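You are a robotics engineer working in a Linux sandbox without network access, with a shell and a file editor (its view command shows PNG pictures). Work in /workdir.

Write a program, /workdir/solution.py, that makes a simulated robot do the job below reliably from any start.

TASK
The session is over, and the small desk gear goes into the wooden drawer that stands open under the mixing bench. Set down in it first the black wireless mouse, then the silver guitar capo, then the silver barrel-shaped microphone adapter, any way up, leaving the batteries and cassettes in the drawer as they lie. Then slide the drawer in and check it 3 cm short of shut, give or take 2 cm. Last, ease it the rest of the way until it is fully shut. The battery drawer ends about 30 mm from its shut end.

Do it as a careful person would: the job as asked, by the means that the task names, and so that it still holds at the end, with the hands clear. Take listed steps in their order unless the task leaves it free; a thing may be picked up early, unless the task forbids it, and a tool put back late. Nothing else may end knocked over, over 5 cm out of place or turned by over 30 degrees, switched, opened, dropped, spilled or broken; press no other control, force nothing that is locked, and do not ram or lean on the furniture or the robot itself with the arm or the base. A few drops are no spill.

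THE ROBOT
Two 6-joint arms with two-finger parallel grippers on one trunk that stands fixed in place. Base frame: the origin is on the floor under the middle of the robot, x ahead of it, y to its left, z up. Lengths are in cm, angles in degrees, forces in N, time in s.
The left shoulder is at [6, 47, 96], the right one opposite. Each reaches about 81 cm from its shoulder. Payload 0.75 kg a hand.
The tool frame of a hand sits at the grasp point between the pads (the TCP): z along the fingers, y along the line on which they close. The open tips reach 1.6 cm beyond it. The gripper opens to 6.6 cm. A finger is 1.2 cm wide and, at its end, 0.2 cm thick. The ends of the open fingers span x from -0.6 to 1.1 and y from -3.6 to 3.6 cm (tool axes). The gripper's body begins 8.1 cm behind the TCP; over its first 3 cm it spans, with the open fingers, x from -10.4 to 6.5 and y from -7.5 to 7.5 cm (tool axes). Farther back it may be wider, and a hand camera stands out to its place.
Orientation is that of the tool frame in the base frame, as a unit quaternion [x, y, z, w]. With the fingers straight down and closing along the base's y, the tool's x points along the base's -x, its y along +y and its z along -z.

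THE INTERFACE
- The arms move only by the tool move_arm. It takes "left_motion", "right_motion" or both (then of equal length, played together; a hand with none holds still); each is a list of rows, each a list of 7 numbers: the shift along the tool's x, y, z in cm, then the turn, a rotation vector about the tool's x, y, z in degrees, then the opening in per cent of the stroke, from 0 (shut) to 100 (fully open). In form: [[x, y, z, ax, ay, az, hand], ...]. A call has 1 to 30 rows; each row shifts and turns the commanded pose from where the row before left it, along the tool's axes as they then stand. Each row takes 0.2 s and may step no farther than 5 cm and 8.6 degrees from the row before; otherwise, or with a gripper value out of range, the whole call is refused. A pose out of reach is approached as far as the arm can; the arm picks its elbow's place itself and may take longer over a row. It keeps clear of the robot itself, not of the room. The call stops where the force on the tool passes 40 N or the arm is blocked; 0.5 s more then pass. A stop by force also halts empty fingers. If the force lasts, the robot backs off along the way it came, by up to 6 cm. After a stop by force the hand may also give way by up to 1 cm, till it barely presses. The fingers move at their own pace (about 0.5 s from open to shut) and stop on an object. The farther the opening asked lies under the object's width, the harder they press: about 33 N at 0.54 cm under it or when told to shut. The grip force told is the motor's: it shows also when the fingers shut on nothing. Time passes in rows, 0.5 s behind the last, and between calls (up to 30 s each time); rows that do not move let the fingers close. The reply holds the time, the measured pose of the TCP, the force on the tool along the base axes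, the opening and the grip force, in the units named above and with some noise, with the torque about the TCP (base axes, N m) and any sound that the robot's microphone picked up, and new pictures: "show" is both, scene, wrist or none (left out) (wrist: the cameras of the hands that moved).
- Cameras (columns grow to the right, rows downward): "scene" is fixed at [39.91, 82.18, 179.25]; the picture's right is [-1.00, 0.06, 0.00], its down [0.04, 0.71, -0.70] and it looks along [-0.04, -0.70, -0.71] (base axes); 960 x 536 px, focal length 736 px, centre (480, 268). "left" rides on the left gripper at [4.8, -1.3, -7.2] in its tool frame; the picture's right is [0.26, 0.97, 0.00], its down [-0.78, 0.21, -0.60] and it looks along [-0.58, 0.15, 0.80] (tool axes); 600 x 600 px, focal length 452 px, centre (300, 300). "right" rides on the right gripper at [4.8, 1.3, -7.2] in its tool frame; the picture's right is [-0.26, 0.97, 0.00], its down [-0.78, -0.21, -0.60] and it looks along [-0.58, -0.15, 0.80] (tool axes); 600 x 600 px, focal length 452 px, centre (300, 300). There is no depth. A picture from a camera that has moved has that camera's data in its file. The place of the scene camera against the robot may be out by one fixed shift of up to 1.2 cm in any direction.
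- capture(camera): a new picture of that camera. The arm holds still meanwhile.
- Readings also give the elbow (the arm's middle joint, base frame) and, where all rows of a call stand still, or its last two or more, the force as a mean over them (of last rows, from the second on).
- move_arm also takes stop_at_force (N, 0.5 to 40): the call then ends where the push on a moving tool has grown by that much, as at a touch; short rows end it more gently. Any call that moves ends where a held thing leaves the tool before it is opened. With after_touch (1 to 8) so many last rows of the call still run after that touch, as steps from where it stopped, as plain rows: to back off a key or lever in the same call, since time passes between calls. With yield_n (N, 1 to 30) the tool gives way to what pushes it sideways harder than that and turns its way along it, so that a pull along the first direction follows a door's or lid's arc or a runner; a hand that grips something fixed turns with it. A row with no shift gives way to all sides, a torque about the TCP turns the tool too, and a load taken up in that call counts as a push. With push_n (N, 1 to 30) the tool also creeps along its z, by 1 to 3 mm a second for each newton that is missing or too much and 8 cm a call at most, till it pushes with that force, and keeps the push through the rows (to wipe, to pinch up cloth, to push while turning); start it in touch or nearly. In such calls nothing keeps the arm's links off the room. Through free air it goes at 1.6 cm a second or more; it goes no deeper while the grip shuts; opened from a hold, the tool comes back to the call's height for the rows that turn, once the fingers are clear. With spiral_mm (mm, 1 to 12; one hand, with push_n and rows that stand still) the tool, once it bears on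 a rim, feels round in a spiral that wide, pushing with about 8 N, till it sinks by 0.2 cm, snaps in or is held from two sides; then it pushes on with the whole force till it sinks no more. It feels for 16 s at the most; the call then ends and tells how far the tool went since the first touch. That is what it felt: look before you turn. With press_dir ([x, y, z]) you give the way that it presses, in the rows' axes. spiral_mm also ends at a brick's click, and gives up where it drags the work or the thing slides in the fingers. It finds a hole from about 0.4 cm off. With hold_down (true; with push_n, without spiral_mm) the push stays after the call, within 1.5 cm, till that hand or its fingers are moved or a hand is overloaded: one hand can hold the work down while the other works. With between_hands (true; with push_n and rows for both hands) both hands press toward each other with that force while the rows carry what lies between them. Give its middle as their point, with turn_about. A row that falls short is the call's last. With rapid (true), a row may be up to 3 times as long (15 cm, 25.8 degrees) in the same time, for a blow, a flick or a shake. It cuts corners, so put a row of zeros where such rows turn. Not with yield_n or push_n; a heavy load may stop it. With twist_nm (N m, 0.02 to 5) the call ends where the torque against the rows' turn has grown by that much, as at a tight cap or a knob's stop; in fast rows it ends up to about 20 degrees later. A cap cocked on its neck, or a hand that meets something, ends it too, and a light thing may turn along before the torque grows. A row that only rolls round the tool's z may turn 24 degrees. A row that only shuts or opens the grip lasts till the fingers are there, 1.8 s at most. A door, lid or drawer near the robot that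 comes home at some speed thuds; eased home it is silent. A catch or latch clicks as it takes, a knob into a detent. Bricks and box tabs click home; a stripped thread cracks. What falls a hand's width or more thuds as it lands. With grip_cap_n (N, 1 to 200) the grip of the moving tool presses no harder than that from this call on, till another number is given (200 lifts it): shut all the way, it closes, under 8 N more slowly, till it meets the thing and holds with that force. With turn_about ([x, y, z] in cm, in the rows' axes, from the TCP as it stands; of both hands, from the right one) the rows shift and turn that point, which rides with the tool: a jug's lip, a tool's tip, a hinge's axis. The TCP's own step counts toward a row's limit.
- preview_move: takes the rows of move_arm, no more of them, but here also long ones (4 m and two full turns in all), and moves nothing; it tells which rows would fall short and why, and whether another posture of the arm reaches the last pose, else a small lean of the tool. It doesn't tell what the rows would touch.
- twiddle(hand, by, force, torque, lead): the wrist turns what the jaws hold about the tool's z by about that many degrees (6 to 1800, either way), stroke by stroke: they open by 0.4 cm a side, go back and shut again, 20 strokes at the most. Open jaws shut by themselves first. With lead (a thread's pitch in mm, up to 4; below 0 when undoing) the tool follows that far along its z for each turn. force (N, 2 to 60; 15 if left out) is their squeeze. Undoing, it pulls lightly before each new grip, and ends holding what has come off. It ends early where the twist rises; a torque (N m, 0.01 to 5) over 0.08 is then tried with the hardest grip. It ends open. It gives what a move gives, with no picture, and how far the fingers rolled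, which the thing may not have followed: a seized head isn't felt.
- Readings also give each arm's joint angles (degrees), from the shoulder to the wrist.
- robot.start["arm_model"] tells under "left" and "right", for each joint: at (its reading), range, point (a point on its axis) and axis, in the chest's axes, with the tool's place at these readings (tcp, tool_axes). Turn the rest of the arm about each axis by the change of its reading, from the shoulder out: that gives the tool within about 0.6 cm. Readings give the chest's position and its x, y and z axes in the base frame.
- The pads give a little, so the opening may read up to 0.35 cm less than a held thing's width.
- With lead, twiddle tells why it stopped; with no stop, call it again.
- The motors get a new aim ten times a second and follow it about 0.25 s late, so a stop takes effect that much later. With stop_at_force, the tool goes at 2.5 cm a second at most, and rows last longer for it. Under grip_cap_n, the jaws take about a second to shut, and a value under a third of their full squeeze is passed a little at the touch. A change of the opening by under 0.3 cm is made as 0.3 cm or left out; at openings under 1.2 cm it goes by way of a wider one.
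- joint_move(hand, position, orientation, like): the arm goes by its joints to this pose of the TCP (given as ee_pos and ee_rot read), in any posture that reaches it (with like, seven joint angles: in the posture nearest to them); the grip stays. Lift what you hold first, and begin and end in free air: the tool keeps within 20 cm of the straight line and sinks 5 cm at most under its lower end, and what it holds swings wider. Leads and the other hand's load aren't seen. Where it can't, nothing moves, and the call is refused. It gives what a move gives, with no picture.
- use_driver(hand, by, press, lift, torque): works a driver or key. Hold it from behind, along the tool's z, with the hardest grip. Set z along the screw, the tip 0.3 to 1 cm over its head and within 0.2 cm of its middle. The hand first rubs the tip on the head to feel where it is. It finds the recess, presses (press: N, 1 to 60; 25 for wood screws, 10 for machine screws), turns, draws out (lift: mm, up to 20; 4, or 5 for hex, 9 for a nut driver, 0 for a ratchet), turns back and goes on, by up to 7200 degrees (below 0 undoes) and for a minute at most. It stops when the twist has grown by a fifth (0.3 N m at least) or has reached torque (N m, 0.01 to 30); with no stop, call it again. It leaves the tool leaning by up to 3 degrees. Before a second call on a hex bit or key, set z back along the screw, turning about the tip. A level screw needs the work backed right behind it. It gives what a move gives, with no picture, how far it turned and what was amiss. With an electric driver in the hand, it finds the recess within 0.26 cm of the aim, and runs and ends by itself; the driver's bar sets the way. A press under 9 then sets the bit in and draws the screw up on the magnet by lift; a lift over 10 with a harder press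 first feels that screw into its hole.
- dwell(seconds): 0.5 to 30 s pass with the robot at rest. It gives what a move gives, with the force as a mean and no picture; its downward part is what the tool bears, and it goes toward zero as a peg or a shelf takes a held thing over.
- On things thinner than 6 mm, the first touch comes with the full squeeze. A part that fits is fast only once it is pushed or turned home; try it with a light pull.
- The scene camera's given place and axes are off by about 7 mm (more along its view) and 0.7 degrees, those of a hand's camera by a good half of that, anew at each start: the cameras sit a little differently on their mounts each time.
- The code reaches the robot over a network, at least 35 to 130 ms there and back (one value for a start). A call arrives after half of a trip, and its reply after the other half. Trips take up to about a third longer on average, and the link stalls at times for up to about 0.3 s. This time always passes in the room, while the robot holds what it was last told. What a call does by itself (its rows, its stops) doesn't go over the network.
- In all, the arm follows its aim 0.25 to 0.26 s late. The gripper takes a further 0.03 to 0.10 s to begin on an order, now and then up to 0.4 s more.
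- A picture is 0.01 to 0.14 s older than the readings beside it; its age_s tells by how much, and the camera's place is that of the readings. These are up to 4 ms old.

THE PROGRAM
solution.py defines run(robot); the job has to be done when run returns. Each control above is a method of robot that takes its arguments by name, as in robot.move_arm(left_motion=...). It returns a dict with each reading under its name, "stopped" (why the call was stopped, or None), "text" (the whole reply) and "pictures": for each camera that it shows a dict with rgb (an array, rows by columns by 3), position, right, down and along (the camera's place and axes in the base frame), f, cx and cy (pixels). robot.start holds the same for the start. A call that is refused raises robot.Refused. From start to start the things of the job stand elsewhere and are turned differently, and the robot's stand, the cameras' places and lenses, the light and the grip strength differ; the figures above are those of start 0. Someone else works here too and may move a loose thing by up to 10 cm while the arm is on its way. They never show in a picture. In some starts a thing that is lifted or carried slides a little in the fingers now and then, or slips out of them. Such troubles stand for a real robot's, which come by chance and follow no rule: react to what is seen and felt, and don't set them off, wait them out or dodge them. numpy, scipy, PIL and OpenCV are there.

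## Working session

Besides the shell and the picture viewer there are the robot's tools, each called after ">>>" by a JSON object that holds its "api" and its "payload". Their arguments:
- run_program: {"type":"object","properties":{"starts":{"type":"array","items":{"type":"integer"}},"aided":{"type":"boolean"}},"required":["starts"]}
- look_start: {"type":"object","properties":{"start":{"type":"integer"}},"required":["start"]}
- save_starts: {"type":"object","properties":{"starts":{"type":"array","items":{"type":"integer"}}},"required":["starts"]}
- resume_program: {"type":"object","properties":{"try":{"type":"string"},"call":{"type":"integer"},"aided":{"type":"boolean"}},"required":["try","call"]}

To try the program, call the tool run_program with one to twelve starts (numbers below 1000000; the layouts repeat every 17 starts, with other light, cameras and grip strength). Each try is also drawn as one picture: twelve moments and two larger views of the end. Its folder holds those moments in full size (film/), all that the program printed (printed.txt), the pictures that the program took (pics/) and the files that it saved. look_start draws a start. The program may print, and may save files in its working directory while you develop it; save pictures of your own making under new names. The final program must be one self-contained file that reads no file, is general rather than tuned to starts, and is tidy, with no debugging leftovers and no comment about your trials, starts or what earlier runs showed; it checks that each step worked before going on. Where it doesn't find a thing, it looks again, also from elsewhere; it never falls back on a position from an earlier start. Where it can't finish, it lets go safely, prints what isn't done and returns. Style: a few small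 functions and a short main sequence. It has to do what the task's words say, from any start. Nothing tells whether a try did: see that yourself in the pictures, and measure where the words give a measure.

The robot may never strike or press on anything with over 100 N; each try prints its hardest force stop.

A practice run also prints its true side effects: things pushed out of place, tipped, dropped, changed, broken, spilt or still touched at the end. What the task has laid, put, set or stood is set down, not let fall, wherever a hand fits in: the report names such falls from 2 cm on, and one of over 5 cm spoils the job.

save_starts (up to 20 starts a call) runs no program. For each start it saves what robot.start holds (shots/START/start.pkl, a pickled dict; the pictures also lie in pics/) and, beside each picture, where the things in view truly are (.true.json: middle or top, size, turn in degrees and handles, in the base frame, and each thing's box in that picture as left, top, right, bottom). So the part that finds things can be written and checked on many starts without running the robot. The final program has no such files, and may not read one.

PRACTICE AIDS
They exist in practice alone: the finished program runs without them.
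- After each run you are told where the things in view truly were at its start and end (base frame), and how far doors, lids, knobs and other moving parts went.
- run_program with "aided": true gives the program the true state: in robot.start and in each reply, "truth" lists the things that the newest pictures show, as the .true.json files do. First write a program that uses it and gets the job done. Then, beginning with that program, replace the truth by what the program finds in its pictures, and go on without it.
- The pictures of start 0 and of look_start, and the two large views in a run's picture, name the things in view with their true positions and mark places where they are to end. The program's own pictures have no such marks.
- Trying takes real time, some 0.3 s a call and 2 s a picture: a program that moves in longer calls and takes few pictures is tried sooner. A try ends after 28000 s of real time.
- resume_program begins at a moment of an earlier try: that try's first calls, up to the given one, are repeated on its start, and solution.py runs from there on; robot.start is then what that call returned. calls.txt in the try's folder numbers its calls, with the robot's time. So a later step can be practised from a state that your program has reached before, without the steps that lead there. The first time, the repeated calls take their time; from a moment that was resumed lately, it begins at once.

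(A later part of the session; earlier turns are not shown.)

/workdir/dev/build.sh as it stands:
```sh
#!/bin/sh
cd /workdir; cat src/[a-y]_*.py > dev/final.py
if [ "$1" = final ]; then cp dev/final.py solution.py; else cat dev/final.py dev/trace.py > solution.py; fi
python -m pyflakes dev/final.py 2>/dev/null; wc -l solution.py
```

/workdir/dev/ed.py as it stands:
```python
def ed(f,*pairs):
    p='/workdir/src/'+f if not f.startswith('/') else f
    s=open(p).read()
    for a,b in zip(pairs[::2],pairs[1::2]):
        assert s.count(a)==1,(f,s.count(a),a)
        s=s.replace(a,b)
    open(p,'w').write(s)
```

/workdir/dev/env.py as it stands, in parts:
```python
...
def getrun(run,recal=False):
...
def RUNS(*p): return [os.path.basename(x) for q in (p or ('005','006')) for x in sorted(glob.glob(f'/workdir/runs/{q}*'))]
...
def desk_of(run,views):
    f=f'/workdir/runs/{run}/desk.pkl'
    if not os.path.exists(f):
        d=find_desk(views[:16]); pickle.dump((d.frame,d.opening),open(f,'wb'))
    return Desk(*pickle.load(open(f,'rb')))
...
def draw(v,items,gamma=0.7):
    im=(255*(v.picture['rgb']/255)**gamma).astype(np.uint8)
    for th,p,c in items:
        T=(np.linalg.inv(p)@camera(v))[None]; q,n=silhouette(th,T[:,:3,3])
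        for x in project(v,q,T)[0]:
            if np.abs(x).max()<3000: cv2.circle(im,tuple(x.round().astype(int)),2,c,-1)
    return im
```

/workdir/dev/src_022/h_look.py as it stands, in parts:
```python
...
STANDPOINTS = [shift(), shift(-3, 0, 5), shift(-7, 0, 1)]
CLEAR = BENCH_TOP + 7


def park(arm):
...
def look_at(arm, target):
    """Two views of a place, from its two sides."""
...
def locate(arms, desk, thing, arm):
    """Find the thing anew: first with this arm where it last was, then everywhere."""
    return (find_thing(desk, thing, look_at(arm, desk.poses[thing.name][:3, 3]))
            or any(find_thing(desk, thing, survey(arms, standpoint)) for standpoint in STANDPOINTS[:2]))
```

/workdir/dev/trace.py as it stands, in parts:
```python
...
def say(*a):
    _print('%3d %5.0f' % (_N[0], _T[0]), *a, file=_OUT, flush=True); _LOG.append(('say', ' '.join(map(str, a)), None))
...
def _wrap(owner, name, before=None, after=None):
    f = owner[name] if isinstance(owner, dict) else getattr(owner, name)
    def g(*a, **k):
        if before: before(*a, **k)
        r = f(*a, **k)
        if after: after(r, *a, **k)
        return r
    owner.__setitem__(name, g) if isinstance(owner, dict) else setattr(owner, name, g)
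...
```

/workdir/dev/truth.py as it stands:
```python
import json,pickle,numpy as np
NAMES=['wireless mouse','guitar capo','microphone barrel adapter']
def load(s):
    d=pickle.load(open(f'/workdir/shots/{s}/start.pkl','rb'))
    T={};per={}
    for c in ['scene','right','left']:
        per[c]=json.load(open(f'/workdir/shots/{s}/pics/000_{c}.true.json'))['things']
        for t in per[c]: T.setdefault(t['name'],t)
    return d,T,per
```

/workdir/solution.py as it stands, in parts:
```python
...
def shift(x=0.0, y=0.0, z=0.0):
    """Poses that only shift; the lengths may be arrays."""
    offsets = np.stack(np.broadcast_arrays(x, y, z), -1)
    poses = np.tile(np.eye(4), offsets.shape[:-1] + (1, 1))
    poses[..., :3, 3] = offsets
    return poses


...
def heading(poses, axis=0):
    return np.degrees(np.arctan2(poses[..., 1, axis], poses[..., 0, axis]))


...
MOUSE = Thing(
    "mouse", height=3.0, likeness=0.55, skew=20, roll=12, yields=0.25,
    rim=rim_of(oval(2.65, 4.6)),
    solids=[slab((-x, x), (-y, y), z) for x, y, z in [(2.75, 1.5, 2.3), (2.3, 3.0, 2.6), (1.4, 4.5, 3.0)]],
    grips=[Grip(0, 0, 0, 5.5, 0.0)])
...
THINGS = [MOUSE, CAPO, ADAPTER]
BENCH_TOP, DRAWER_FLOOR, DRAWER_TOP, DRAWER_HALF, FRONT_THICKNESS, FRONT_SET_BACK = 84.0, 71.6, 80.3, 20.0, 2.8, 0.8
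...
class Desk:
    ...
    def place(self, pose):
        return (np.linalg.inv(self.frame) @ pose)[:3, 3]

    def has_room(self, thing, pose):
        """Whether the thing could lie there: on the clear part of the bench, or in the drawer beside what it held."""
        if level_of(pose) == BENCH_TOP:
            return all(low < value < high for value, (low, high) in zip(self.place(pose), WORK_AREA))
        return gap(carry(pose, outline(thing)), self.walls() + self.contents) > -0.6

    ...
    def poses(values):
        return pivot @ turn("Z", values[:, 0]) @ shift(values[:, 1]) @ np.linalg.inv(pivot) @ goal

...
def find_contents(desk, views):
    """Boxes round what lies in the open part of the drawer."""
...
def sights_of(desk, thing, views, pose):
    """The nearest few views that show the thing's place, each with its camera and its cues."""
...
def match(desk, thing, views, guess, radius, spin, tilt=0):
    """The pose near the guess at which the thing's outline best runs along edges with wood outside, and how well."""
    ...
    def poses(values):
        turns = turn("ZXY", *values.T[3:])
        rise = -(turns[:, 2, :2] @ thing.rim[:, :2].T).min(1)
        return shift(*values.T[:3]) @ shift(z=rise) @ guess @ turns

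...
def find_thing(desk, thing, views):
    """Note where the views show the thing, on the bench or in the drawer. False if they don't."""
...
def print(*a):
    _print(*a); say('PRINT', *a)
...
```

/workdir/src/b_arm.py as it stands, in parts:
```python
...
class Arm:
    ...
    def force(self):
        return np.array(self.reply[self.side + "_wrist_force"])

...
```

```bash
cd /workdir && export OMP_NUM_THREADS=1 && python dev/u6.py 024 && python dev/u7.py 024 && grep -h -B2 -A1 STOP runs/024*/out.txt | cut -c1-150; echo; grep -E "find mouse|transfer mouse|PRINT mouse|hover match|feel" runs/024_start131/out.txt | head -24 | cut -c1-165
```

```text
1.8:5,86.6 8.0:6,89.9 11.2:5,90.1 15.2:-13,89.8 16.6:-13,87.6 18.1:-13,79.7 19.7:-14,74.8 20.7:-13,74.7
1.9:12,86.5 4.0:11,86.5 10.3:-7,90.1 12.5:-13,89.7 14.0:-13,87.7 15.6:-13,80.1 17.3:-13,75.0 18.5:-13,75.1 19.8:-13,74.8 20.8:-13,74.4 21.9:-13,73.9 22.9:-13,73.5
1.8:7,86.3 6.4:-11,88.9 8.1:-14,88.7 9.3:-14,87.3 10.9:-14,79.3 12.5:-14,74.2 13.5:-14,74.0 14.5:-14,73.6
9 carry time, over the drop [27.7  6.7] [35.1  9. ]
9 x,y after: first call at top | second | last | halfway down | calls
rms [0.39 0.18 0.09 0.12 0.09 0.13 0.11 0.2  2.13]
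max [1.12 0.2  0.15 0.24 0.15 0.24 0.21 0.19 3.  ]
min [-0.09 -0.33 -0.11 -0.14 -0.11 -0.18 -0.15 -0.41  2.  ]
 62   153  feel [ 0.03 -0.07  0.16] [15.5 -6.1  0.2] w 6.54
 64   156  width 5.62 24.1
 65   158    STOP stopped in row 6 (le the held thing left the tool; the commanded pose is now bend 40.8
 65   158 PRINT mouse: it slipped out of the fingers; looking again
--
414   899 PRINT drawer: halted 2.6 cm short of shut
419   923  slide 1.5 reached 1.47
441   949    STOP stopped in row 3 (ri  the force on the tool passed its limit at 51 N (the re bend 104.3
441   949  home True -0.25 [-15.   -5.    7.7]
--
213   446 PRINT drawer: halted 3.3 cm short of shut
218   468  slide 1.5 reached 1.53
236   490    STOP stopped in row 3 (le the force on the tool passed its limit at 42 N (the rea bend 96.5
236   490  home True -0.09 [-9.8  4.4  6.3]

 42    97 find mouse (62.3 8.6 84.0 155) | 0.76(62.3 8.6 83.7 155) 0.40(65.3 -18.5 83.6 134) 0.32(68.5 -29.0 83.9 -138)
 46   128 find mouse (62.2 8.6 84.0 -26) | 0.75(62.2 8.6 83.9 -26) 0.74(62.3 8.6 83.9 153)
 46   128 transfer mouse left relay cost 15.7 [-92.  45.  12.] w 5.5 6.6 -> (59.3 -2.2 84.5 -14 tilt 10) [-84.  49.  22.] wary
 50   140  hover match 0.87 (62.3 9.8 84.4 -16)
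 62   153  feel [ 0.03 -0.07  0.16] [15.5 -6.1  0.2] w 6.54
 65   158 PRINT mouse: it slipped out of the fingers; looking again
 71   178 find mouse (63.2 8.2 84.0 154) | 0.74(63.2 8.2 83.7 154) 0.74(63.1 8.3 83.8 154)
 71   178 transfer mouse left relay cost 17.6 [-82.  43.  12.] w 5.5 6.6 -> (59.3 -2.6 84.5 161 tilt 11) [-82.  49.  22.] 
 86   204  feel [ 0.3  -0.1   0.14] [19.8 -7.1  1.3] w 6.57
103   224  feel [-0.01 -0.03 -0.01] [ 16.5 -12.9  -1.5] w 5.59
113   257 find mouse (59.6 -2.7 84.0 -15) | 0.69(59.6 -2.7 84.3 -15) 0.69(59.6 -2.7 84.3 -14) 0.55(52.3 -14.1 71.9 17)
113   257 transfer mouse right  cost 4.0 [73. 48. -1.] w 5.5 6.6 -> (41.5 -20.9 72.0 32 tilt 7) [120.  44.   4.] wary
116   266  hover match 0.46 (59.2 -1.5 84.8 -5)
116   266 PRINT mouse: it no longer seems to lie there; looking again
122   283 find mouse (59.8 2.5 84.0 -20) | 0.67(59.8 2.5 84.2 -20) 0.48(58.2 0.4 84.1 -56) 0.30(57.5 -10.8 84.2 -176)
126   296 find mouse (59.8 2.3 84.0 162) | 0.64(59.8 2.3 84.3 162) 0.64(59.8 2.3 84.3 -18)
126   296 transfer mouse right  cost 6.4 [66. 49. -7.] w 5.5 6.6 -> (41.7 -20.2 72.0 -135 tilt 7) [131.  45.  -1.] wary
130   306  hover match 0.80 (59.3 1.1 84.5 161)
146   324  feel [0.06 0.04 0.3 ] [20.2 14.7  2.5] w 6.61
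165   357  feel [0.18 0.14 0.24] [18.3  6.1 -1.8] w 5.43
175   379 find mouse False | 0.65(56.8 2.9 71.7 84) 0.55(38.4 2.2 71.5 -0) 0.55(51.3 -5.4 71.9 169)
216   474 find mouse False | 0.49(41.0 -19.4 72.2 -142) 0.47(40.2 -20.3 71.8 51)
256   568 find mouse False | 0.54(40.7 -20.1 70.9 -129) 0.54(40.1 -0.1 71.6 -3) 0.48(40.8 -20.7 70.8 50)
256   568 PRINT mouse: set down in the drawer, but not seen there
```

```bash
cd /workdir && cp dev/final_022.py solution.py && cat > dev/u8.py <<'E'
import sys; sys.path.insert(0,'dev')
from env import *
name='024_start131'
arms,views,V,fr=getrun(name); desk=desk_of(name,views); desk.contents=find_contents(desk,views[:16])
L=pickle.load(open(f'runs/{name}/log.pkl','rb')); n=0
for e in L[1:]:
    if e[0]=='capture': n+=1
    if e[0]=='found' and e[1]=='mouse' and e[2]['mouse'][2,3]<80: break
desk.poses=dict(e[2]); exp=desk.poses['mouse']; vs=views[n-2:n]
p,s=match(desk,MOUSE,vs,exp,3.5,180); print(len(sights_of(desk,MOUSE,vs,exp)),exp[:3,3],p[:3,3],heading(exp),heading(p),s,[round(match(desk,MOUSE,[v],p,0.5,5)[1],2) for v in vs])
cv2.imwrite('dev/m1.png',np.hstack([cv2.resize(draw(v,[(MOUSE,p,(255,0,0))]),(500,500))[...,::-1] for v in vs]))
E
OMP_NUM_THREADS=1 python dev/u8.py
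```

```text
2 [ 41.7 -20.2  71.6] [ 41.2 -19.8  71.2] -134.75593402263166 51.18110087334393 0.5089450677235922 [np.float64(0.73), np.float64(0.61)]
```

View /workdir/dev/m1.png

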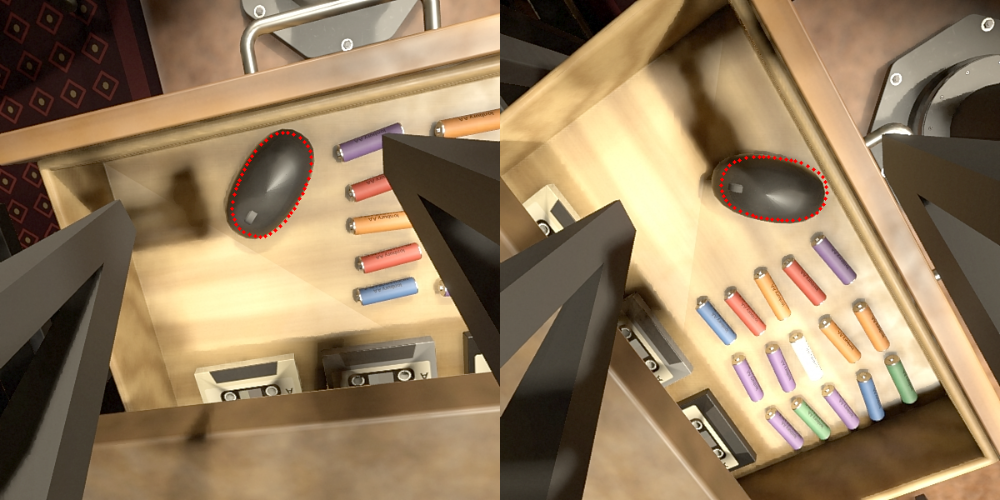

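```bash
cd /workdir && python - <<'E'
import sys; sys.path.insert(0,'dev')
from ed import ed
ed('h_look.py','''    return (find_thing(desk, thing, look_at(arm, desk.poses[thing.name][:3, 3]))
''','''    last = desk.poses[thing.name]
    views = look_at(arm, last[:3, 3])
    return (find_thing(desk, thing, views)
            or all(match(desk, thing, [view], last, 1.2, 15)[1] > thing.likeness for view in views)
''')
E
cat > dev/u9.py <<'E'
# the each-view test at the true place and at empty places nearby
import sys; sys.path.insert(0,'dev')
from env import *
T={t.name:[] for t in THINGS}; F={t.name:[] for t in THINGS}
for name in RUNS(*sys.argv[1:]):
    arms,views,V,fr=getrun(name); desk=desk_of(name,views); desk.contents=find_contents(desk,views[:16])
    L=pickle.load(open(f'runs/{name}/log.pkl','rb')); n=0
    for e in L[1:]:
        if e[0]=='capture': n+=1
        if e[0]=='found' and V[n-1]['tag'].startswith('look at') and e[1] in e[2]:
            th=[t for t in THINGS if t.name==e[1]][0]; desk.poses=dict(e[2]); p=desk.poses[th.name]
            sc=lambda q: min(match(desk,th,[v],q,1.2,15)[1] for v in views[n-2:n])
            if p[2,3]<80: T[th.name].append(sc(p))
            for d in((8,0),(0,8),(0,-8),(-8,0)):
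                q=shift(*d)@p
                if desk.has_room(th,q) and (desk.place(q)[0]>0)==(p[2,3]>80): F[th.name].append(sc(q))
for t in THINGS: print(t.name,t.likeness,'true, lowest',np.sort(T[t.name])[:5].round(2).tolist(),'empty n',len(F[t.name]),'highest',np.sort(F[t.name])[-3:].round(2).tolist())
E
export OMP_NUM_THREADS=1; (timeout 500 python dev/u9.py 024 023 021 > dev/o1.txt 2>&1 & timeout 500 python dev/u9.py 012 > dev/o2.txt 2>&1; wait); cat dev/o1.txt dev/o2.txt; dev/build.sh final; awk 'length>120' solution.py | wc -l; grep -n -i -E 'truth|pickle|open\(|start [0-9]|trial|TODO|debug' solution.py; cp solution.py dev/final_025.py; cp -r src dev/src_025
```

```text
mouse 0.55 true, lowest [0.52, 0.59, 0.64, 0.64, 0.67] empty n 53 highest [0.3, 0.35, 0.36]
capo 0.55 true, lowest [0.73, 0.78, 0.79, 0.83, 0.91] empty n 30 highest [0.18, 0.18, 0.23]
adapter 0.45 true, lowest [0.5, 0.52, 0.56, 0.56, 0.59] empty n 32 highest [0.21, 0.23, 0.39]
mouse 0.55 true, lowest [0.5, 0.54, 0.54, 0.58, 0.67] empty n 64 highest [0.29, 0.29, 0.34]
capo 0.55 true, lowest [0.78, 0.82, 0.87, 0.87, 0.91] empty n 32 highest [0.24, 0.25, 0.32]
adapter 0.45 true, lowest [0.55, 0.56, 0.56, 0.57, 0.65] empty n 32 highest [0.16, 0.23, 0.24]
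1142 solution.py
0
```

```bash
cd /workdir && python - <<'E'
import sys; sys.path.insert(0,'dev')
from ed import ed
ed('h_look.py','''[1] > thing.likeness for view in views)''','''[1] > STILL_THERE for view in views)''',
'''CLEAR = BENCH_TOP + 7
''','''CLEAR = BENCH_TOP + 7
STILL_THERE = 0.45  # the least match, in each single view, that confirms a thing just where it is expected
''')
E
dev/build.sh final; awk 'length>120' solution.py | wc -l; cp solution.py dev/final_025.py; rm -rf dev/src_025; cp -r src dev/src_025; grep -A9 "^def locate" solution.py
```

```text
1143 solution.py
0
def locate(arms, desk, thing, arm):
    """Find the thing anew: first with this arm where it last was, then everywhere."""
    last = desk.poses[thing.name]
    views = look_at(arm, last[:3, 3])
    return (find_thing(desk, thing, views)
            or all(match(desk, thing, [view], last, 1.2, 15)[1] > STILL_THERE for view in views)
            or any(find_thing(desk, thing, survey(arms, standpoint)) for standpoint in STANDPOINTS[:2]))


# ---------------------------------------------------------------- stowing
```

>>> {"api": "run_program", "payload": {"starts": [140,141,142,143,144,145]}}

```text
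start 140: the program ran to its end; ended at 565 s after 275 calls; force stops 0; side effects: none; picture: runs/025_start140/film.png
truly, at the start (base frame, cm): wireless mouse middle [62.3, 7.5, 85.5], turned 76.0 degrees; battery drawer tray top [49.8, -18.0, 71.6], turned -90.0 degrees; guitar capo middle [63.7, -18.0, 84.6], turned 126.0 degrees; microphone barrel adapter middle [59.3, -35.9, 84.9], turned -52.0 degrees; battery drawer middle [44.0, -18.0, 73.6], slid to 22.0 (shut 0.0, open 30.0); adapter drawer middle [66.0, 72.0, 73.6], slid to 0.0 (shut 0.0, open 30.0); rechargeable cell middle [34.5, -16.2, 72.3], turned -81.0 degrees; rechargeable cell middle [37.9, -15.7, 72.3], turned -81.0 degrees; rechargeable cell middle [41.0, -16.0, 72.3], turned -93.0 degrees; rechargeable cell middle [78.5, 72.5, 84.7], turned -98.0 degrees; rechargeable cell middle [44.2, -15.7, 72.3], turned -83.0 degrees; rechargeable cell middle [47.2, -16.2, 72.3], turned -85.0 degrees
truly, at the end (base frame, cm): wireless mouse middle [66.7, -30.6, 73.1], turned 31.0 degrees; battery drawer middle [66.0, -18.0, 73.6], slid to -0.0 (shut 0.0, open 30.0); arranger keyboard pitch bend lever middle [39.0, -65.0, 74.1], turned to -0.0 degrees (shut 0.0, open 42.0); keyboard volume knob middle [53.0, -61.0, 77.4], turned to 135.0 degrees (shut 0.0, open 270.0); arranger keyboard octave two c key middle [38.7, -71.2, 74.3], turned to -0.0 degrees (shut 0.0, open 3.0); arranger keyboard octave two c sharp key middle [41.7, -72.5, 75.2], turned to -0.0 degrees (shut 0.0, open 3.0); arranger keyboard octave two d key middle [38.1, -73.6, 74.3], turned to -0.0 degrees (shut 0.0, open 3.0); arranger keyboard record button middle [53.0, -67.5, 76.9], slid to -0.0 (shut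 0.0, open 0.3); arranger keyboard octave two d sharp key middle [41.7, -74.7, 75.2], turned to -0.0 degrees (shut 0.0, open 3.0); arranger keyboard octave two e key middle [38.7, -76.0, 74.3], turned to -0.0 degrees (shut 0.0, open 3.0); arranger keyboard octave two f key middle [38.7, -77.9, 74.3], turned to -0.0 degrees (shut 0.0, open 3.0); arranger keyboard power button middle [60.0, -61.0, 76.9], slid to -0.0 (shut 0.0, open 0.3); arranger keyboard octave two f sharp key middle [41.7, -79.2, 75.2], turned to -0.0 degrees (shut 0.0, open 3.0)
truly, parts that move: battery drawer slides from 0 (shut) to 300 (open) mm: 220 at the start, -0 to 220 on the way, -0 at the end; adapter drawer slides from 0 (shut) to 300 (open) mm: 0 at the start, 0 to 0 on the way, 0 at the end; arranger keyboard pitch bend lever turns from 0 (shut) to 42 (open) degrees: -0 at the start, -0 to -0 on the way, -0 at the end; arranger keyboard octave two c key turns from 0 (shut) to 3 (open) degrees: -0 at the start, -0 to -0 on the way, -0 at the end; arranger keyboard octave two c sharp key turns from 0 (shut) to 3 (open) degrees: -0 at the start, -0 to -0 on the way, -0 at the end; arranger keyboard octave two d key turns from 0 (shut) to 3 (open) degrees: -0 at the start, -0 to -0 on the way, -0 at the end; arranger keyboard octave two d sharp key turns from 0 (shut) to 3 (open) degrees: -0 at the start, -0 to -0 on the way, -0 at the end; arranger keyboard octave two e key turns from 0 (shut) to 3 (open) degrees: -0 at the start, -0 to -0 on the way, -0 at the end
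mouse: set down in the drawer
capo: set down in the drawer
adapter: set down in the drawer
drawer: halted 3.2 cm short of shut
drawer: shut

start 141: the program ran to its end; ended at 552 s after 253 calls; force stops 0; side effects: none; picture: runs/025_start141/film.png
truly, at the start (base frame, cm): wireless mouse middle [64.5, 27.3, 85.5], turned 81.0 degrees; battery drawer tray top [49.8, 2.0, 71.6], turned -90.0 degrees; guitar capo middle [59.7, -4.9, 84.6], turned -137.0 degrees; microphone barrel adapter middle [67.7, -14.8, 84.9], turned -112.0 degrees; battery drawer middle [44.0, 2.0, 73.6], slid to 22.0 (shut 0.0, open 30.0); rechargeable cell middle [34.5, 3.8, 72.3], turned -81.0 degrees; rechargeable cell middle [37.9, 4.3, 72.3], turned -81.0 degrees; rechargeable cell middle [41.0, 4.0, 72.3], turned -93.0 degrees; rechargeable cell middle [44.2, 4.3, 72.3], turned -83.0 degrees; rechargeable cell middle [34.7, 11.3, 72.3], turned -90.0 degrees; rechargeable cell middle [37.9, 11.2, 72.3], turned -81.0 degrees; rechargeable cell middle [47.2, 3.8, 72.3], turned -85.0 degrees; rechargeable cell middle [41.5, 11.3, 72.3], turned -94.0 degrees
truly, at the end (base frame, cm): battery drawer middle [66.0, 2.0, 73.6], slid to -0.0 (shut 0.0, open 30.0); arranger keyboard octave two d key middle [38.1, -53.6, 74.3], turned to -0.0 degrees (shut 0.0, open 3.0); arranger keyboard octave two c key middle [38.7, -51.2, 74.3], turned to -0.0 degrees (shut 0.0, open 3.0); arranger keyboard octave two c sharp key middle [41.7, -52.5, 75.2], turned to -0.0 degrees (shut 0.0, open 3.0); arranger keyboard octave two e key middle [38.7, -56.0, 74.3], turned to -0.0 degrees (shut 0.0, open 3.0); arranger keyboard octave two d sharp key middle [41.7,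 -54.7, 75.2], turned to -0.0 degrees (shut 0.0, open 3.0); arranger keyboard pitch bend lever middle [39.0, -45.0, 74.1], turned to -0.0 degrees (shut 0.0, open 42.0); arranger keyboard octave two f key middle [38.7, -57.9, 74.3], turned to -0.0 degrees (shut 0.0, open 3.0); arranger keyboard octave two g key middle [38.1, -60.3, 74.3], turned to -0.0 degrees (shut 0.0, open 3.0); arranger keyboard octave two f sharp key middle [41.7, -59.2, 75.2], turned to -0.0 degrees (shut 0.0, open 3.0); arranger keyboard octave two g sharp key middle [41.7, -61.4, 75.2], turned to -0.0 degrees (shut 0.0, open 3.0); arranger keyboard octave two a key middle [38.1, -62.5, 74.3], turned to -0.0 degrees (shut 0.0, open 3.0); arranger keyboard octave two a sharp key middle [41.7, -63.7, 75.2], turned to -0.0 degrees (shut 0.0, open 3.0); arranger keyboard octave two b key middle [38.7, -64.9, 74.3], turned to -0.0 degrees (shut 0.0, open 3.0); arranger keyboard octave three c key middle [38.7, -66.9, 74.3], turned to -0.0 degrees (shut 0.0, open 3.0); arranger keyboard playback button middle [53.0, -52.3, 76.9], slid to -0.0 (shut 0.0, open 0.3)
truly, parts that move: battery drawer slides from 0 (shut) to 300 (open) mm: 220 at the start, -0 to 220 on the way, -0 at the end; arranger keyboard pitch bend lever turns from 0 (shut) to 42 (open) degrees: -0 at the start, -0 to -0 on the way, -0 at the end; arranger keyboard octave two c key turns from 0 (shut) to 3 (open) degrees: -0 at the start, -0 to -0 on the way, -0 at the end; arranger keyboard octave two c sharp key turns from 0 (shut) to 3 (open) degrees: -0 at the start, -0 to -0 on the way, -0 at the end; arranger keyboard octave two d key turns from 0 (shut) to 3 (open) degrees: -0 at the start, -0 to -0 on the way, -0 at the end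; arranger keyboard octave two d sharp key turns from 0 (shut) to 3 (open) degrees: -0 at the start, -0 to -0 on the way, -0 at the end; arranger keyboard octave two e key turns from 0 (shut) to 3 (open) degrees: -0 at the start, -0 to -0 on the way, -0 at the end; arranger keyboard octave two f key turns from 0 (shut) to 3 (open) degrees: -0 at the start, -0 to -0 on the way, -0 at the end
mouse: set down in the drawer
capo: it no longer seems to lie there; looking again
capo: set down in the drawer
adapter: set down in the drawer
drawer: halted 3.0 cm short of shut
drawer: shut

start 142: the program ran to its end; ended at 518 s after 249 calls; force stops 0; side effects: none; picture: runs/025_start142/film.png
truly, at the start (base frame, cm): wireless mouse middle [69.0, 18.1, 85.5], turned -108.0 degrees; battery drawer tray top [54.8, 2.0, 71.6], turned -90.0 degrees; guitar capo middle [64.9, -10.5, 84.6], turned -145.0 degrees; microphone barrel adapter middle [61.4, -20.2, 84.9], turned 13.0 degrees; battery drawer middle [49.0, 2.0, 73.6], slid to 22.0 (shut 0.0, open 30.0); rechargeable cell middle [39.5, 3.8, 72.3], turned -81.0 degrees; rechargeable cell middle [42.9, 4.3, 72.3], turned -81.0 degrees; rechargeable cell middle [46.0, 4.0, 72.3], turned -93.0 degrees; rechargeable cell middle [49.2, 4.3, 72.3], turned -83.0 degrees; rechargeable cell middle [52.2, 3.8, 72.3], turned -85.0 degrees; rechargeable cell middle [42.9, 11.2, 72.3], turned -81.0 degrees
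truly, at the end (base frame, cm): battery drawer middle [71.0, 2.0, 73.6], slid to -0.0 (shut 0.0, open 30.0); arranger keyboard octave two d key middle [43.1, -53.6, 74.3], turned to -0.0 degrees (shut 0.0, open 3.0); arranger keyboard octave two c key middle [43.7, -51.2, 74.3], turned to -0.0 degrees (shut 0.0, open 3.0); arranger keyboard octave two e key middle [43.7, -56.0, 74.3], turned to -0.0 degrees (shut 0.0, open 3.0); arranger keyboard octave two c sharp key middle [46.7, -52.5, 75.2], turned to -0.0 degrees (shut 0.0, open 3.0); arranger keyboard pitch bend lever middle [44.0, -45.0, 74.1], turned to -0.0 degrees (shut 0.0, open 42.0); arranger keyboard octave two d sharp key middle [46.7, -54.7, 75.2], turned to -0.0 degrees (shut 0.0, open 3.0); arranger keyboard octave two f key middle [43.7, -57.9, 74.3], turned to -0.0 degrees (shut 0.0, open 3.0); arranger keyboard octave two g key middle [43.1, -60.3, 74.3], turned to -0.0 degrees (shut 0.0, open 3.0); arranger keyboard octave two f sharp key middle [46.7, -59.2, 75.2], turned to -0.0 degrees (shut 0.0, open 3.0); arranger keyboard octave two a key middle [43.1, -62.5, 74.3], turned to -0.0 degrees (shut 0.0, open 3.0); arranger keyboard octave two g sharp key middle [46.7, -61.4, 75.2], turned to -0.0 degrees (shut 0.0, open 3.0); arranger keyboard octave two b key middle [43.7, -64.9, 74.3], turned to -0.0 degrees (shut 0.0, open 3.0); arranger keyboard octave two a sharp key middle [46.7, -63.7, 75.2], turned to -0.0 degrees (shut 0.0, open 3.0); arranger keyboard octave three c key middle [43.7, -66.9, 74.3], turned to -0.0 degrees (shut 0.0, open 3.0); arranger keyboard octave three d key middle [43.1, -69.2, 74.3], turned to -0.0 degrees (shut 0.0, open 3.0)
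truly, parts that move: battery drawer slides from 0 (shut) to 300 (open) mm: 220 at the start, -0 to 220 on the way, -0 at the end; arranger keyboard octave two c key turns from 0 (shut) to 3 (open) degrees: -0 at the start, -0 to -0 on the way, -0 at the end; arranger keyboard octave two d key turns from 0 (shut) to 3 (open) degrees: -0 at the start, -0 to -0 on the way, -0 at the end; arranger keyboard pitch bend lever turns from 0 (shut) to 42 (open) degrees: -0 at the start, -0 to -0 on the way, -0 at the end; arranger keyboard octave two c sharp key turns from 0 (shut) to 3 (open) degrees: -0 at the start, -0 to -0 on the way, -0 at the end; arranger keyboard octave two e key turns from 0 (shut) to 3 (open) degrees: -0 at the start, -0 to -0 on the way, -0 at the end; arranger keyboard octave two d sharp key turns from 0 (shut) to 3 (open) degrees: -0 at the start, -0 to -0 on the way, -0 at the end; arranger keyboard octave two f key turns from 0 (shut) to 3 (open) degrees: -0 at the start, -0 to -0 on the way, -0 at the end
mouse: set down in the drawer
capo: set down in the drawer
adapter: set down in the drawer
drawer: halted 2.9 cm short of shut
drawer: shut

start 143: the program ran to its end; ended at 730 s after 332 calls; force stops 0; side effects: none; picture: runs/025_start143/film.png
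truly, at the start (base frame, cm): wireless mouse middle [65.3, 13.3, 85.5], turned -124.0 degrees; battery drawer tray top [59.8, -8.0, 71.6], turned -90.0 degrees; guitar capo middle [66.8, -9.7, 84.6], turned 71.0 degrees; microphone barrel adapter middle [65.3, -19.7, 84.9], turned 169.0 degrees; battery drawer middle [54.0, -8.0, 73.6], slid to 22.0 (shut 0.0, open 30.0); rechargeable cell middle [44.5, -6.2, 72.3], turned -81.0 degrees; rechargeable cell middle [47.9, -5.7, 72.3], turned -81.0 degrees; rechargeable cell middle [51.0, -6.0, 72.3], turned -93.0 degrees; rechargeable cell middle [44.7, 1.3, 72.3], turned -90.0 degrees; rechargeable cell middle [54.2, -5.7, 72.3], turned -83.0 degrees; rechargeable cell middle [47.9, 1.2, 72.3], turned -81.0 degrees; rechargeable cell middle [57.2, -6.2, 72.3], turned -85.0 degrees; rechargeable cell middle [51.5, 1.3, 72.3], turned -94.0 degrees; rechargeable cell middle [54.4, 1.2, 72.3], turned -99.0 degrees; rechargeable cell middle [44.8, 7.7, 72.3], turned -94.0 degrees; rechargeable cell middle [57.9, 0.7, 72.3], turned -97.0 degrees
truly, at the end (base frame, cm): wireless mouse middle [75.7, -22.3, 73.1], turned -152.0 degrees; guitar capo middle [69.9, -14.8, 72.2], turned 85.0 degrees; battery drawer middle [74.8, -8.0, 73.6], slid to 1.24 (shut 0.0, open 30.0); arranger keyboard pitch bend lever middle [49.0, -55.0, 74.1], turned to -0.0 degrees (shut 0.0, open 42.0); arranger keyboard octave two c key middle [48.7, -61.2, 74.3], turned to -0.0 degrees (shut 0.0, open 3.0); arranger keyboard octave two d key middle [48.1, -63.6, 74.3], turned to -0.0 degrees (shut 0.0, open 3.0); arranger keyboard octave two c sharp key middle [51.7, -62.5, 75.2], turned to -0.0 degrees (shut 0.0, open 3.0); arranger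 keyboard octave two e key middle [48.7, -66.0, 74.3], turned to -0.0 degrees (shut 0.0, open 3.0); arranger keyboard octave two d sharp key middle [51.7, -64.7, 75.2], turned to -0.0 degrees (shut 0.0, open 3.0); arranger keyboard octave two f key middle [48.7, -67.9, 74.3], turned to -0.0 degrees (shut 0.0, open 3.0); arranger keyboard octave two g key middle [48.1, -70.3, 74.3], turned to -0.0 degrees (shut 0.0, open 3.0); arranger keyboard octave two f sharp key middle [51.7, -69.2, 75.2], turned to -0.0 degrees (shut 0.0, open 3.0); arranger keyboard octave two a key middle [48.1, -72.6, 74.3], turned to -0.0 degrees (shut 0.0, open 3.0)
truly, parts that move: battery drawer slides from 0 (shut) to 300 (open) mm: 220 at the start, 12.4 to 220 on the way, 12.4 at the end; arranger keyboard pitch bend lever turns from 0 (shut) to 42 (open) degrees: -0 at the start, -0 to -0 on the way, -0 at the end; arranger keyboard octave two c key turns from 0 (shut) to 3 (open) degrees: -0 at the start, -0 to -0 on the way, -0 at the end; arranger keyboard octave two c sharp key turns from 0 (shut) to 3 (open) degrees: -0 at the start, -0 to -0 on the way, -0 at the end; arranger keyboard octave two e key turns from 0 (shut) to 3 (open) degrees: -0 at the start, -0 to -0 on the way, -0 at the end; arranger keyboard octave two d sharp key turns from 0 (shut) to 3 (open) degrees: -0 at the start, -0 to -0 on the way, -0 at the end; arranger keyboard octave two f key turns from 0 (shut) to 3 (open) degrees: -0 at the start, -0 to -0 on the way, -0 at the end; arranger keyboard octave two f sharp key turns from 0 (shut) to 3 (open) degrees: -0 at the start, -0 to -0 on the way, -0 at the end
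mouse: set down in the drawer
capo: set down in the drawer
adapter: set down in the drawer
drawer: halted 3.5 cm short of shut
Stopped: the drawer stands 1.1 cm open. Not done: shutting the drawer.

start 144: the program ran to its end; ended at 525 s after 253 calls; force stops 0; side effects: none; picture: runs/025_start144/film.png
truly, at the start (base frame, cm): wireless mouse middle [55.8, 29.5, 85.5], turned -108.0 degrees; battery drawer tray top [49.8, 2.0, 71.6], turned -90.0 degrees; guitar capo middle [64.3, -10.5, 84.6], turned 83.0 degrees; microphone barrel adapter middle [57.1, -18.5, 84.9], turned 80.0 degrees; battery drawer middle [44.0, 2.0, 73.6], slid to 22.0 (shut 0.0, open 30.0); rechargeable cell middle [34.5, 3.8, 72.3], turned -81.0 degrees; rechargeable cell middle [37.9, 4.3, 72.3], turned -81.0 degrees; rechargeable cell middle [41.0, 4.0, 72.3], turned -93.0 degrees; rechargeable cell middle [44.2, 4.3, 72.3], turned -83.0 degrees; rechargeable cell middle [47.2, 3.8, 72.3], turned -85.0 degrees; rechargeable cell middle [34.7, 11.3, 72.3], turned -90.0 degrees; cassette middle [55.9, -10.1, 72.1], turned -88.0 degrees; rechargeable cell middle [37.9, 11.2, 72.3], turned -81.0 degrees; rechargeable cell middle [41.5, 11.3, 72.3], turned -94.0 degrees; rechargeable cell middle [44.4, 11.2, 72.3], turned -99.0 degrees; rechargeable cell middle [47.9, 10.7, 72.3], turned -97.0 degrees
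truly, at the end (base frame, cm): battery drawer middle [66.0, 2.0, 73.6], slid to -0.0 (shut 0.0, open 30.0); arranger keyboard octave two d key middle [38.1, -53.6, 74.3], turned to -0.0 degrees (shut 0.0, open 3.0); arranger keyboard octave two c key middle [38.7, -51.2, 74.3], turned to -0.0 degrees (shut 0.0, open 3.0); arranger keyboard octave two c sharp key middle [41.7, -52.5, 75.2], turned to -0.0 degrees (shut 0.0, open 3.0); arranger keyboard octave two d sharp key middle [41.7, -54.7, 75.2], turned to -0.0 degrees (shut 0.0, open 3.0); arranger keyboard octave two e key middle [38.7, -56.0, 74.3], turned to -0.0 degrees (shut 0.0, open 3.0); arranger keyboard pitch bend lever middle [39.0, -45.0, 74.1], turned to -0.0 degrees (shut 0.0, open 42.0); arranger keyboard octave two f key middle [38.7, -57.9, 74.3], turned to -0.0 degrees (shut 0.0, open 3.0); arranger keyboard octave two f sharp key middle [41.7, -59.2, 75.2], turned to -0.0 degrees (shut 0.0, open 3.0); arranger keyboard octave two g key middle [38.1, -60.3, 74.3], turned to -0.0 degrees (shut 0.0, open 3.0); arranger keyboard octave two g sharp key middle [41.7, -61.4, 75.2], turned to -0.0 degrees (shut 0.0, open 3.0); arranger keyboard octave two a key middle [38.1, -62.6, 74.3], turned to -0.0 degrees (shut 0.0, open 3.0); arranger keyboard octave two a sharp key middle [41.7, -63.7, 75.2], turned to -0.0 degrees (shut 0.0, open 3.0); arranger keyboard octave two b key middle [38.7, -64.9, 74.3], turned to -0.0 degrees (shut 0.0, open 3.0); arranger keyboard octave three c key middle [38.7, -66.9, 74.3], turned to -0.0 degrees (shut 0.0, open 3.0); arranger keyboard playback button middle [53.0, -52.3, 76.9], slid to -0.0 (shut 0.0, open 0.3)
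truly, parts that move: battery drawer slides from 0 (shut) to 300 (open) mm: 220 at the start, -0 to 220 on the way, -0 at the end; arranger keyboard octave two c key turns from 0 (shut) to 3 (open) degrees: -0 at the start, -0 to -0 on the way, -0 at the end; arranger keyboard octave two c sharp key turns from 0 (shut) to 3 (open) degrees: -0 at the start, -0 to -0 on the way, -0 at the end; arranger keyboard pitch bend lever turns from 0 (shut) to 42 (open) degrees: -0 at the start, -0 to -0 on the way, -0 at the end; arranger keyboard octave two d key turns from 0 (shut) to 3 (open) degrees: -0 at the start, -0 to -0 on the way, -0 at the end; arranger keyboard octave two d sharp key turns from 0 (shut) to 3 (open) degrees: -0 at the start, -0 to -0 on the way, -0 at the end; arranger keyboard octave two e key turns from 0 (shut) to 3 (open) degrees: -0 at the start, -0 to -0 on the way, -0 at the end; arranger keyboard octave two f key turns from 0 (shut) to 3 (open) degrees: -0 at the start, -0 to -0 on the way, -0 at the end
mouse: set down in the drawer
capo: set down in the drawer
adapter: set down in the drawer
drawer: halted 3.1 cm short of shut
drawer: shut

start 145: the program ran to its end; ended at 488 s after 239 calls; force stops 0; side effects: none; picture: runs/025_start145/film.png
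truly, at the start (base frame, cm): wireless mouse middle [43.3, 48.9, 85.5], turned -160.0 degrees; battery drawer tray top [55.0, 29.6, 71.6], turned -45.0 degrees; guitar capo middle [69.0, 44.4, 84.6], turned 65.0 degrees; microphone barrel adapter middle [70.6, 27.7, 84.9], turned 145.0 degrees; battery drawer middle [50.9, 25.5, 73.6], slid to 22.0 (shut 0.0, open 30.0); rechargeable cell middle [35.3, 32.8, 72.3], turned -56.0 degrees; rechargeable cell middle [37.7, 34.9, 72.3], turned -40.0 degrees; rechargeable cell middle [40.2, 37.2, 72.3], turned -36.0 degrees; rechargeable cell middle [33.2, 30.1, 72.3], turned -49.0 degrees; rechargeable cell middle [42.4, 39.3, 72.3], turned -37.0 degrees; rechargeable cell middle [42.6, 30.3, 72.3], turned -49.0 degrees; rechargeable cell middle [40.1, 27.6, 72.3], turned -36.0 degrees; rechargeable cell middle [44.6, 32.2, 72.3], turned -54.0 degrees; rechargeable cell middle [37.7, 25.4, 72.3], turned -45.0 degrees; rechargeable cell middle [47.5, 34.4, 72.3], turned -52.0 degrees; cassette middle [50.0, 43.0, 72.1], turned -46.0 degrees
truly, at the end (base frame, cm): battery drawer middle [66.5, 41.0, 73.6], slid to -0.0 (shut 0.0, open 30.0); tone channel fader middle [49.6, 79.8, 91.1], slid to 0.0 (shut 0.0, open 6.0); phono channel fader middle [46.3, 83.1, 91.1], slid to 0.0 (shut 0.0, open 6.0); recorder record button middle [65.0, 62.7, 89.8], slid to -0.0 (shut 0.0, open 0.3); tape channel fader middle [43.0, 86.4, 91.1], slid to 0.0 (shut 0.0, open 6.0); recorder play button middle [66.9, 60.8, 89.8], slid to -0.0 (shut 0.0, open 0.3); master fader middle [58.7, 77.1, 91.1], slid to 4.5 (shut 0.0, open 6.0); recorder rewind button middle [68.8, 58.9, 89.8], slid to -0.0 (shut 0.0, open 0.3); drums channel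 fader middle [39.7, 89.7, 91.1], slid to 0.0 (shut 0.0, open 6.0)
truly, parts that move: battery drawer slides from 0 (shut) to 300 (open) mm: 220 at the start, -0 to 220 on the way, -0 at the end; tone channel fader slides from 0 (shut) to 60 (open) mm: 0 at the start, 0 to 0 on the way, 0 at the end; phono channel fader slides from 0 (shut) to 60 (open) mm: 0 at the start, 0 to 0 on the way, 0 at the end; recorder record button slides from 0 (shut) to 3 (open) mm: -0 at the start, -0 to -0 on the way, -0 at the end; tape channel fader slides from 0 (shut) to 60 (open) mm: 0 at the start, 0 to 0 on the way, 0 at the end; recorder play button slides from 0 (shut) to 3 (open) mm: -0 at the start, -0 to -0 on the way, -0 at the end; recorder rewind button slides from 0 (shut) to 3 (open) mm: -0 at the start, -0 to -0 on the way, -0 at the end; recorder stop button slides from 0 (shut) to 3 (open) mm: -0 at the start, -0 to -0 on the way, -0 at the end
mouse: set down in the drawer
capo: set down in the drawer
adapter: set down in the drawer
drawer: halted -1.0 cm short of shut, too far in
drawer: shut
```

```bash
cd /workdir && python - <<'E'
import cv2,numpy as np,glob
def tiles(r,k):
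    fs=sorted(glob.glob(f'runs/{r}/pics/*.png'))[-k:]; a=[]
    for f in fs:
        im=cv2.resize(cv2.imread(f),(360,360),interpolation=cv2.INTER_AREA); im=(255*(im/255)**0.6).astype(np.uint8)
        cv2.putText(im,r[-3:]+' '+f.split('/')[-1][:-4],(5,20),0,0.6,(0,255,255),2); a.append(im)
    return a
a=tiles('025_start143',10); b=tiles('025_start145',4)
cv2.imwrite('dev/m1.png',np.vstack([np.hstack([a[0],a[1],a[2],a[8]]),np.hstack(b)]))
E
ls runs/025_start143/film | tr '\n' ' '; grep capture runs/025_start143/calls.txt | tail -10 | tr '\n' ';'; echo; grep capture runs/025_start145/calls.txt | tail -6 | tr '\n' ';'; tail -1 runs/025_start145/calls.txt
```

```text
00_0s.png 01_38s.png 02_68s.png 03_99s.png 04_157s.png 05_199s.png 06_239s.png 07_298s.png 08_374s.png 09_476s.png 10_592s.png 11_730s.png 255 508.8 s capture;257 513.3 s capture;270 561.8 s capture;272 566.3 s capture;287 613.3 s capture;289 618.0 s capture;307 664.8 s capture;309 669.3 s capture;328 717.2 s capture;330 721.8 s capture;
186 353.5 s capture;188 357.9 s capture;201 403.6 s capture;203 408.1 s capture;235 474.8 s capture;237 479.3 s capture;239 488.2 s move_arm
```

View /workdir/dev/m1.png

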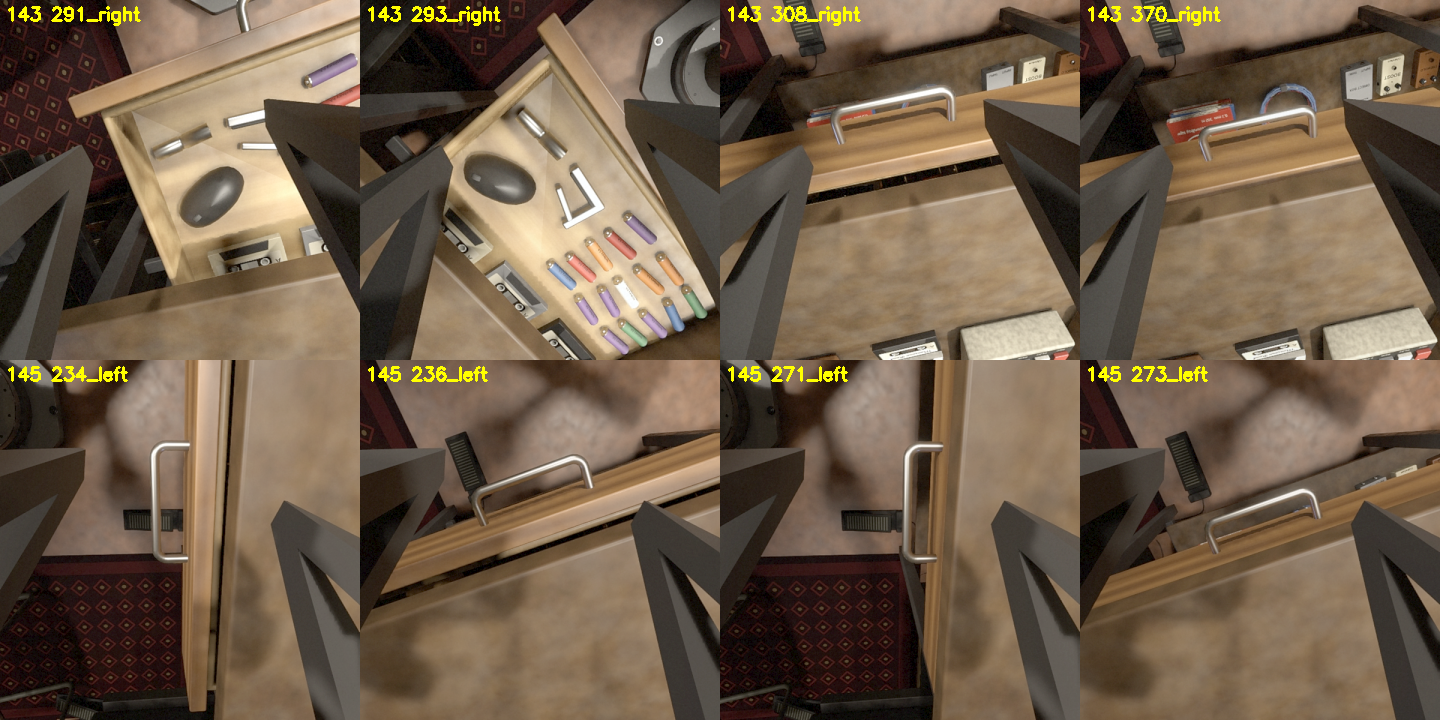

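```bash
cd /workdir && cat >> dev/trace.py <<'E'
_wrap(Push, 'reached', None, lambda r, p: say('   at %.2f push %.1f' % (r, -p.arm.force() @ p.desk.frame[:3, 0])))
E
dev/build.sh
```

```text
1203 solution.py
```

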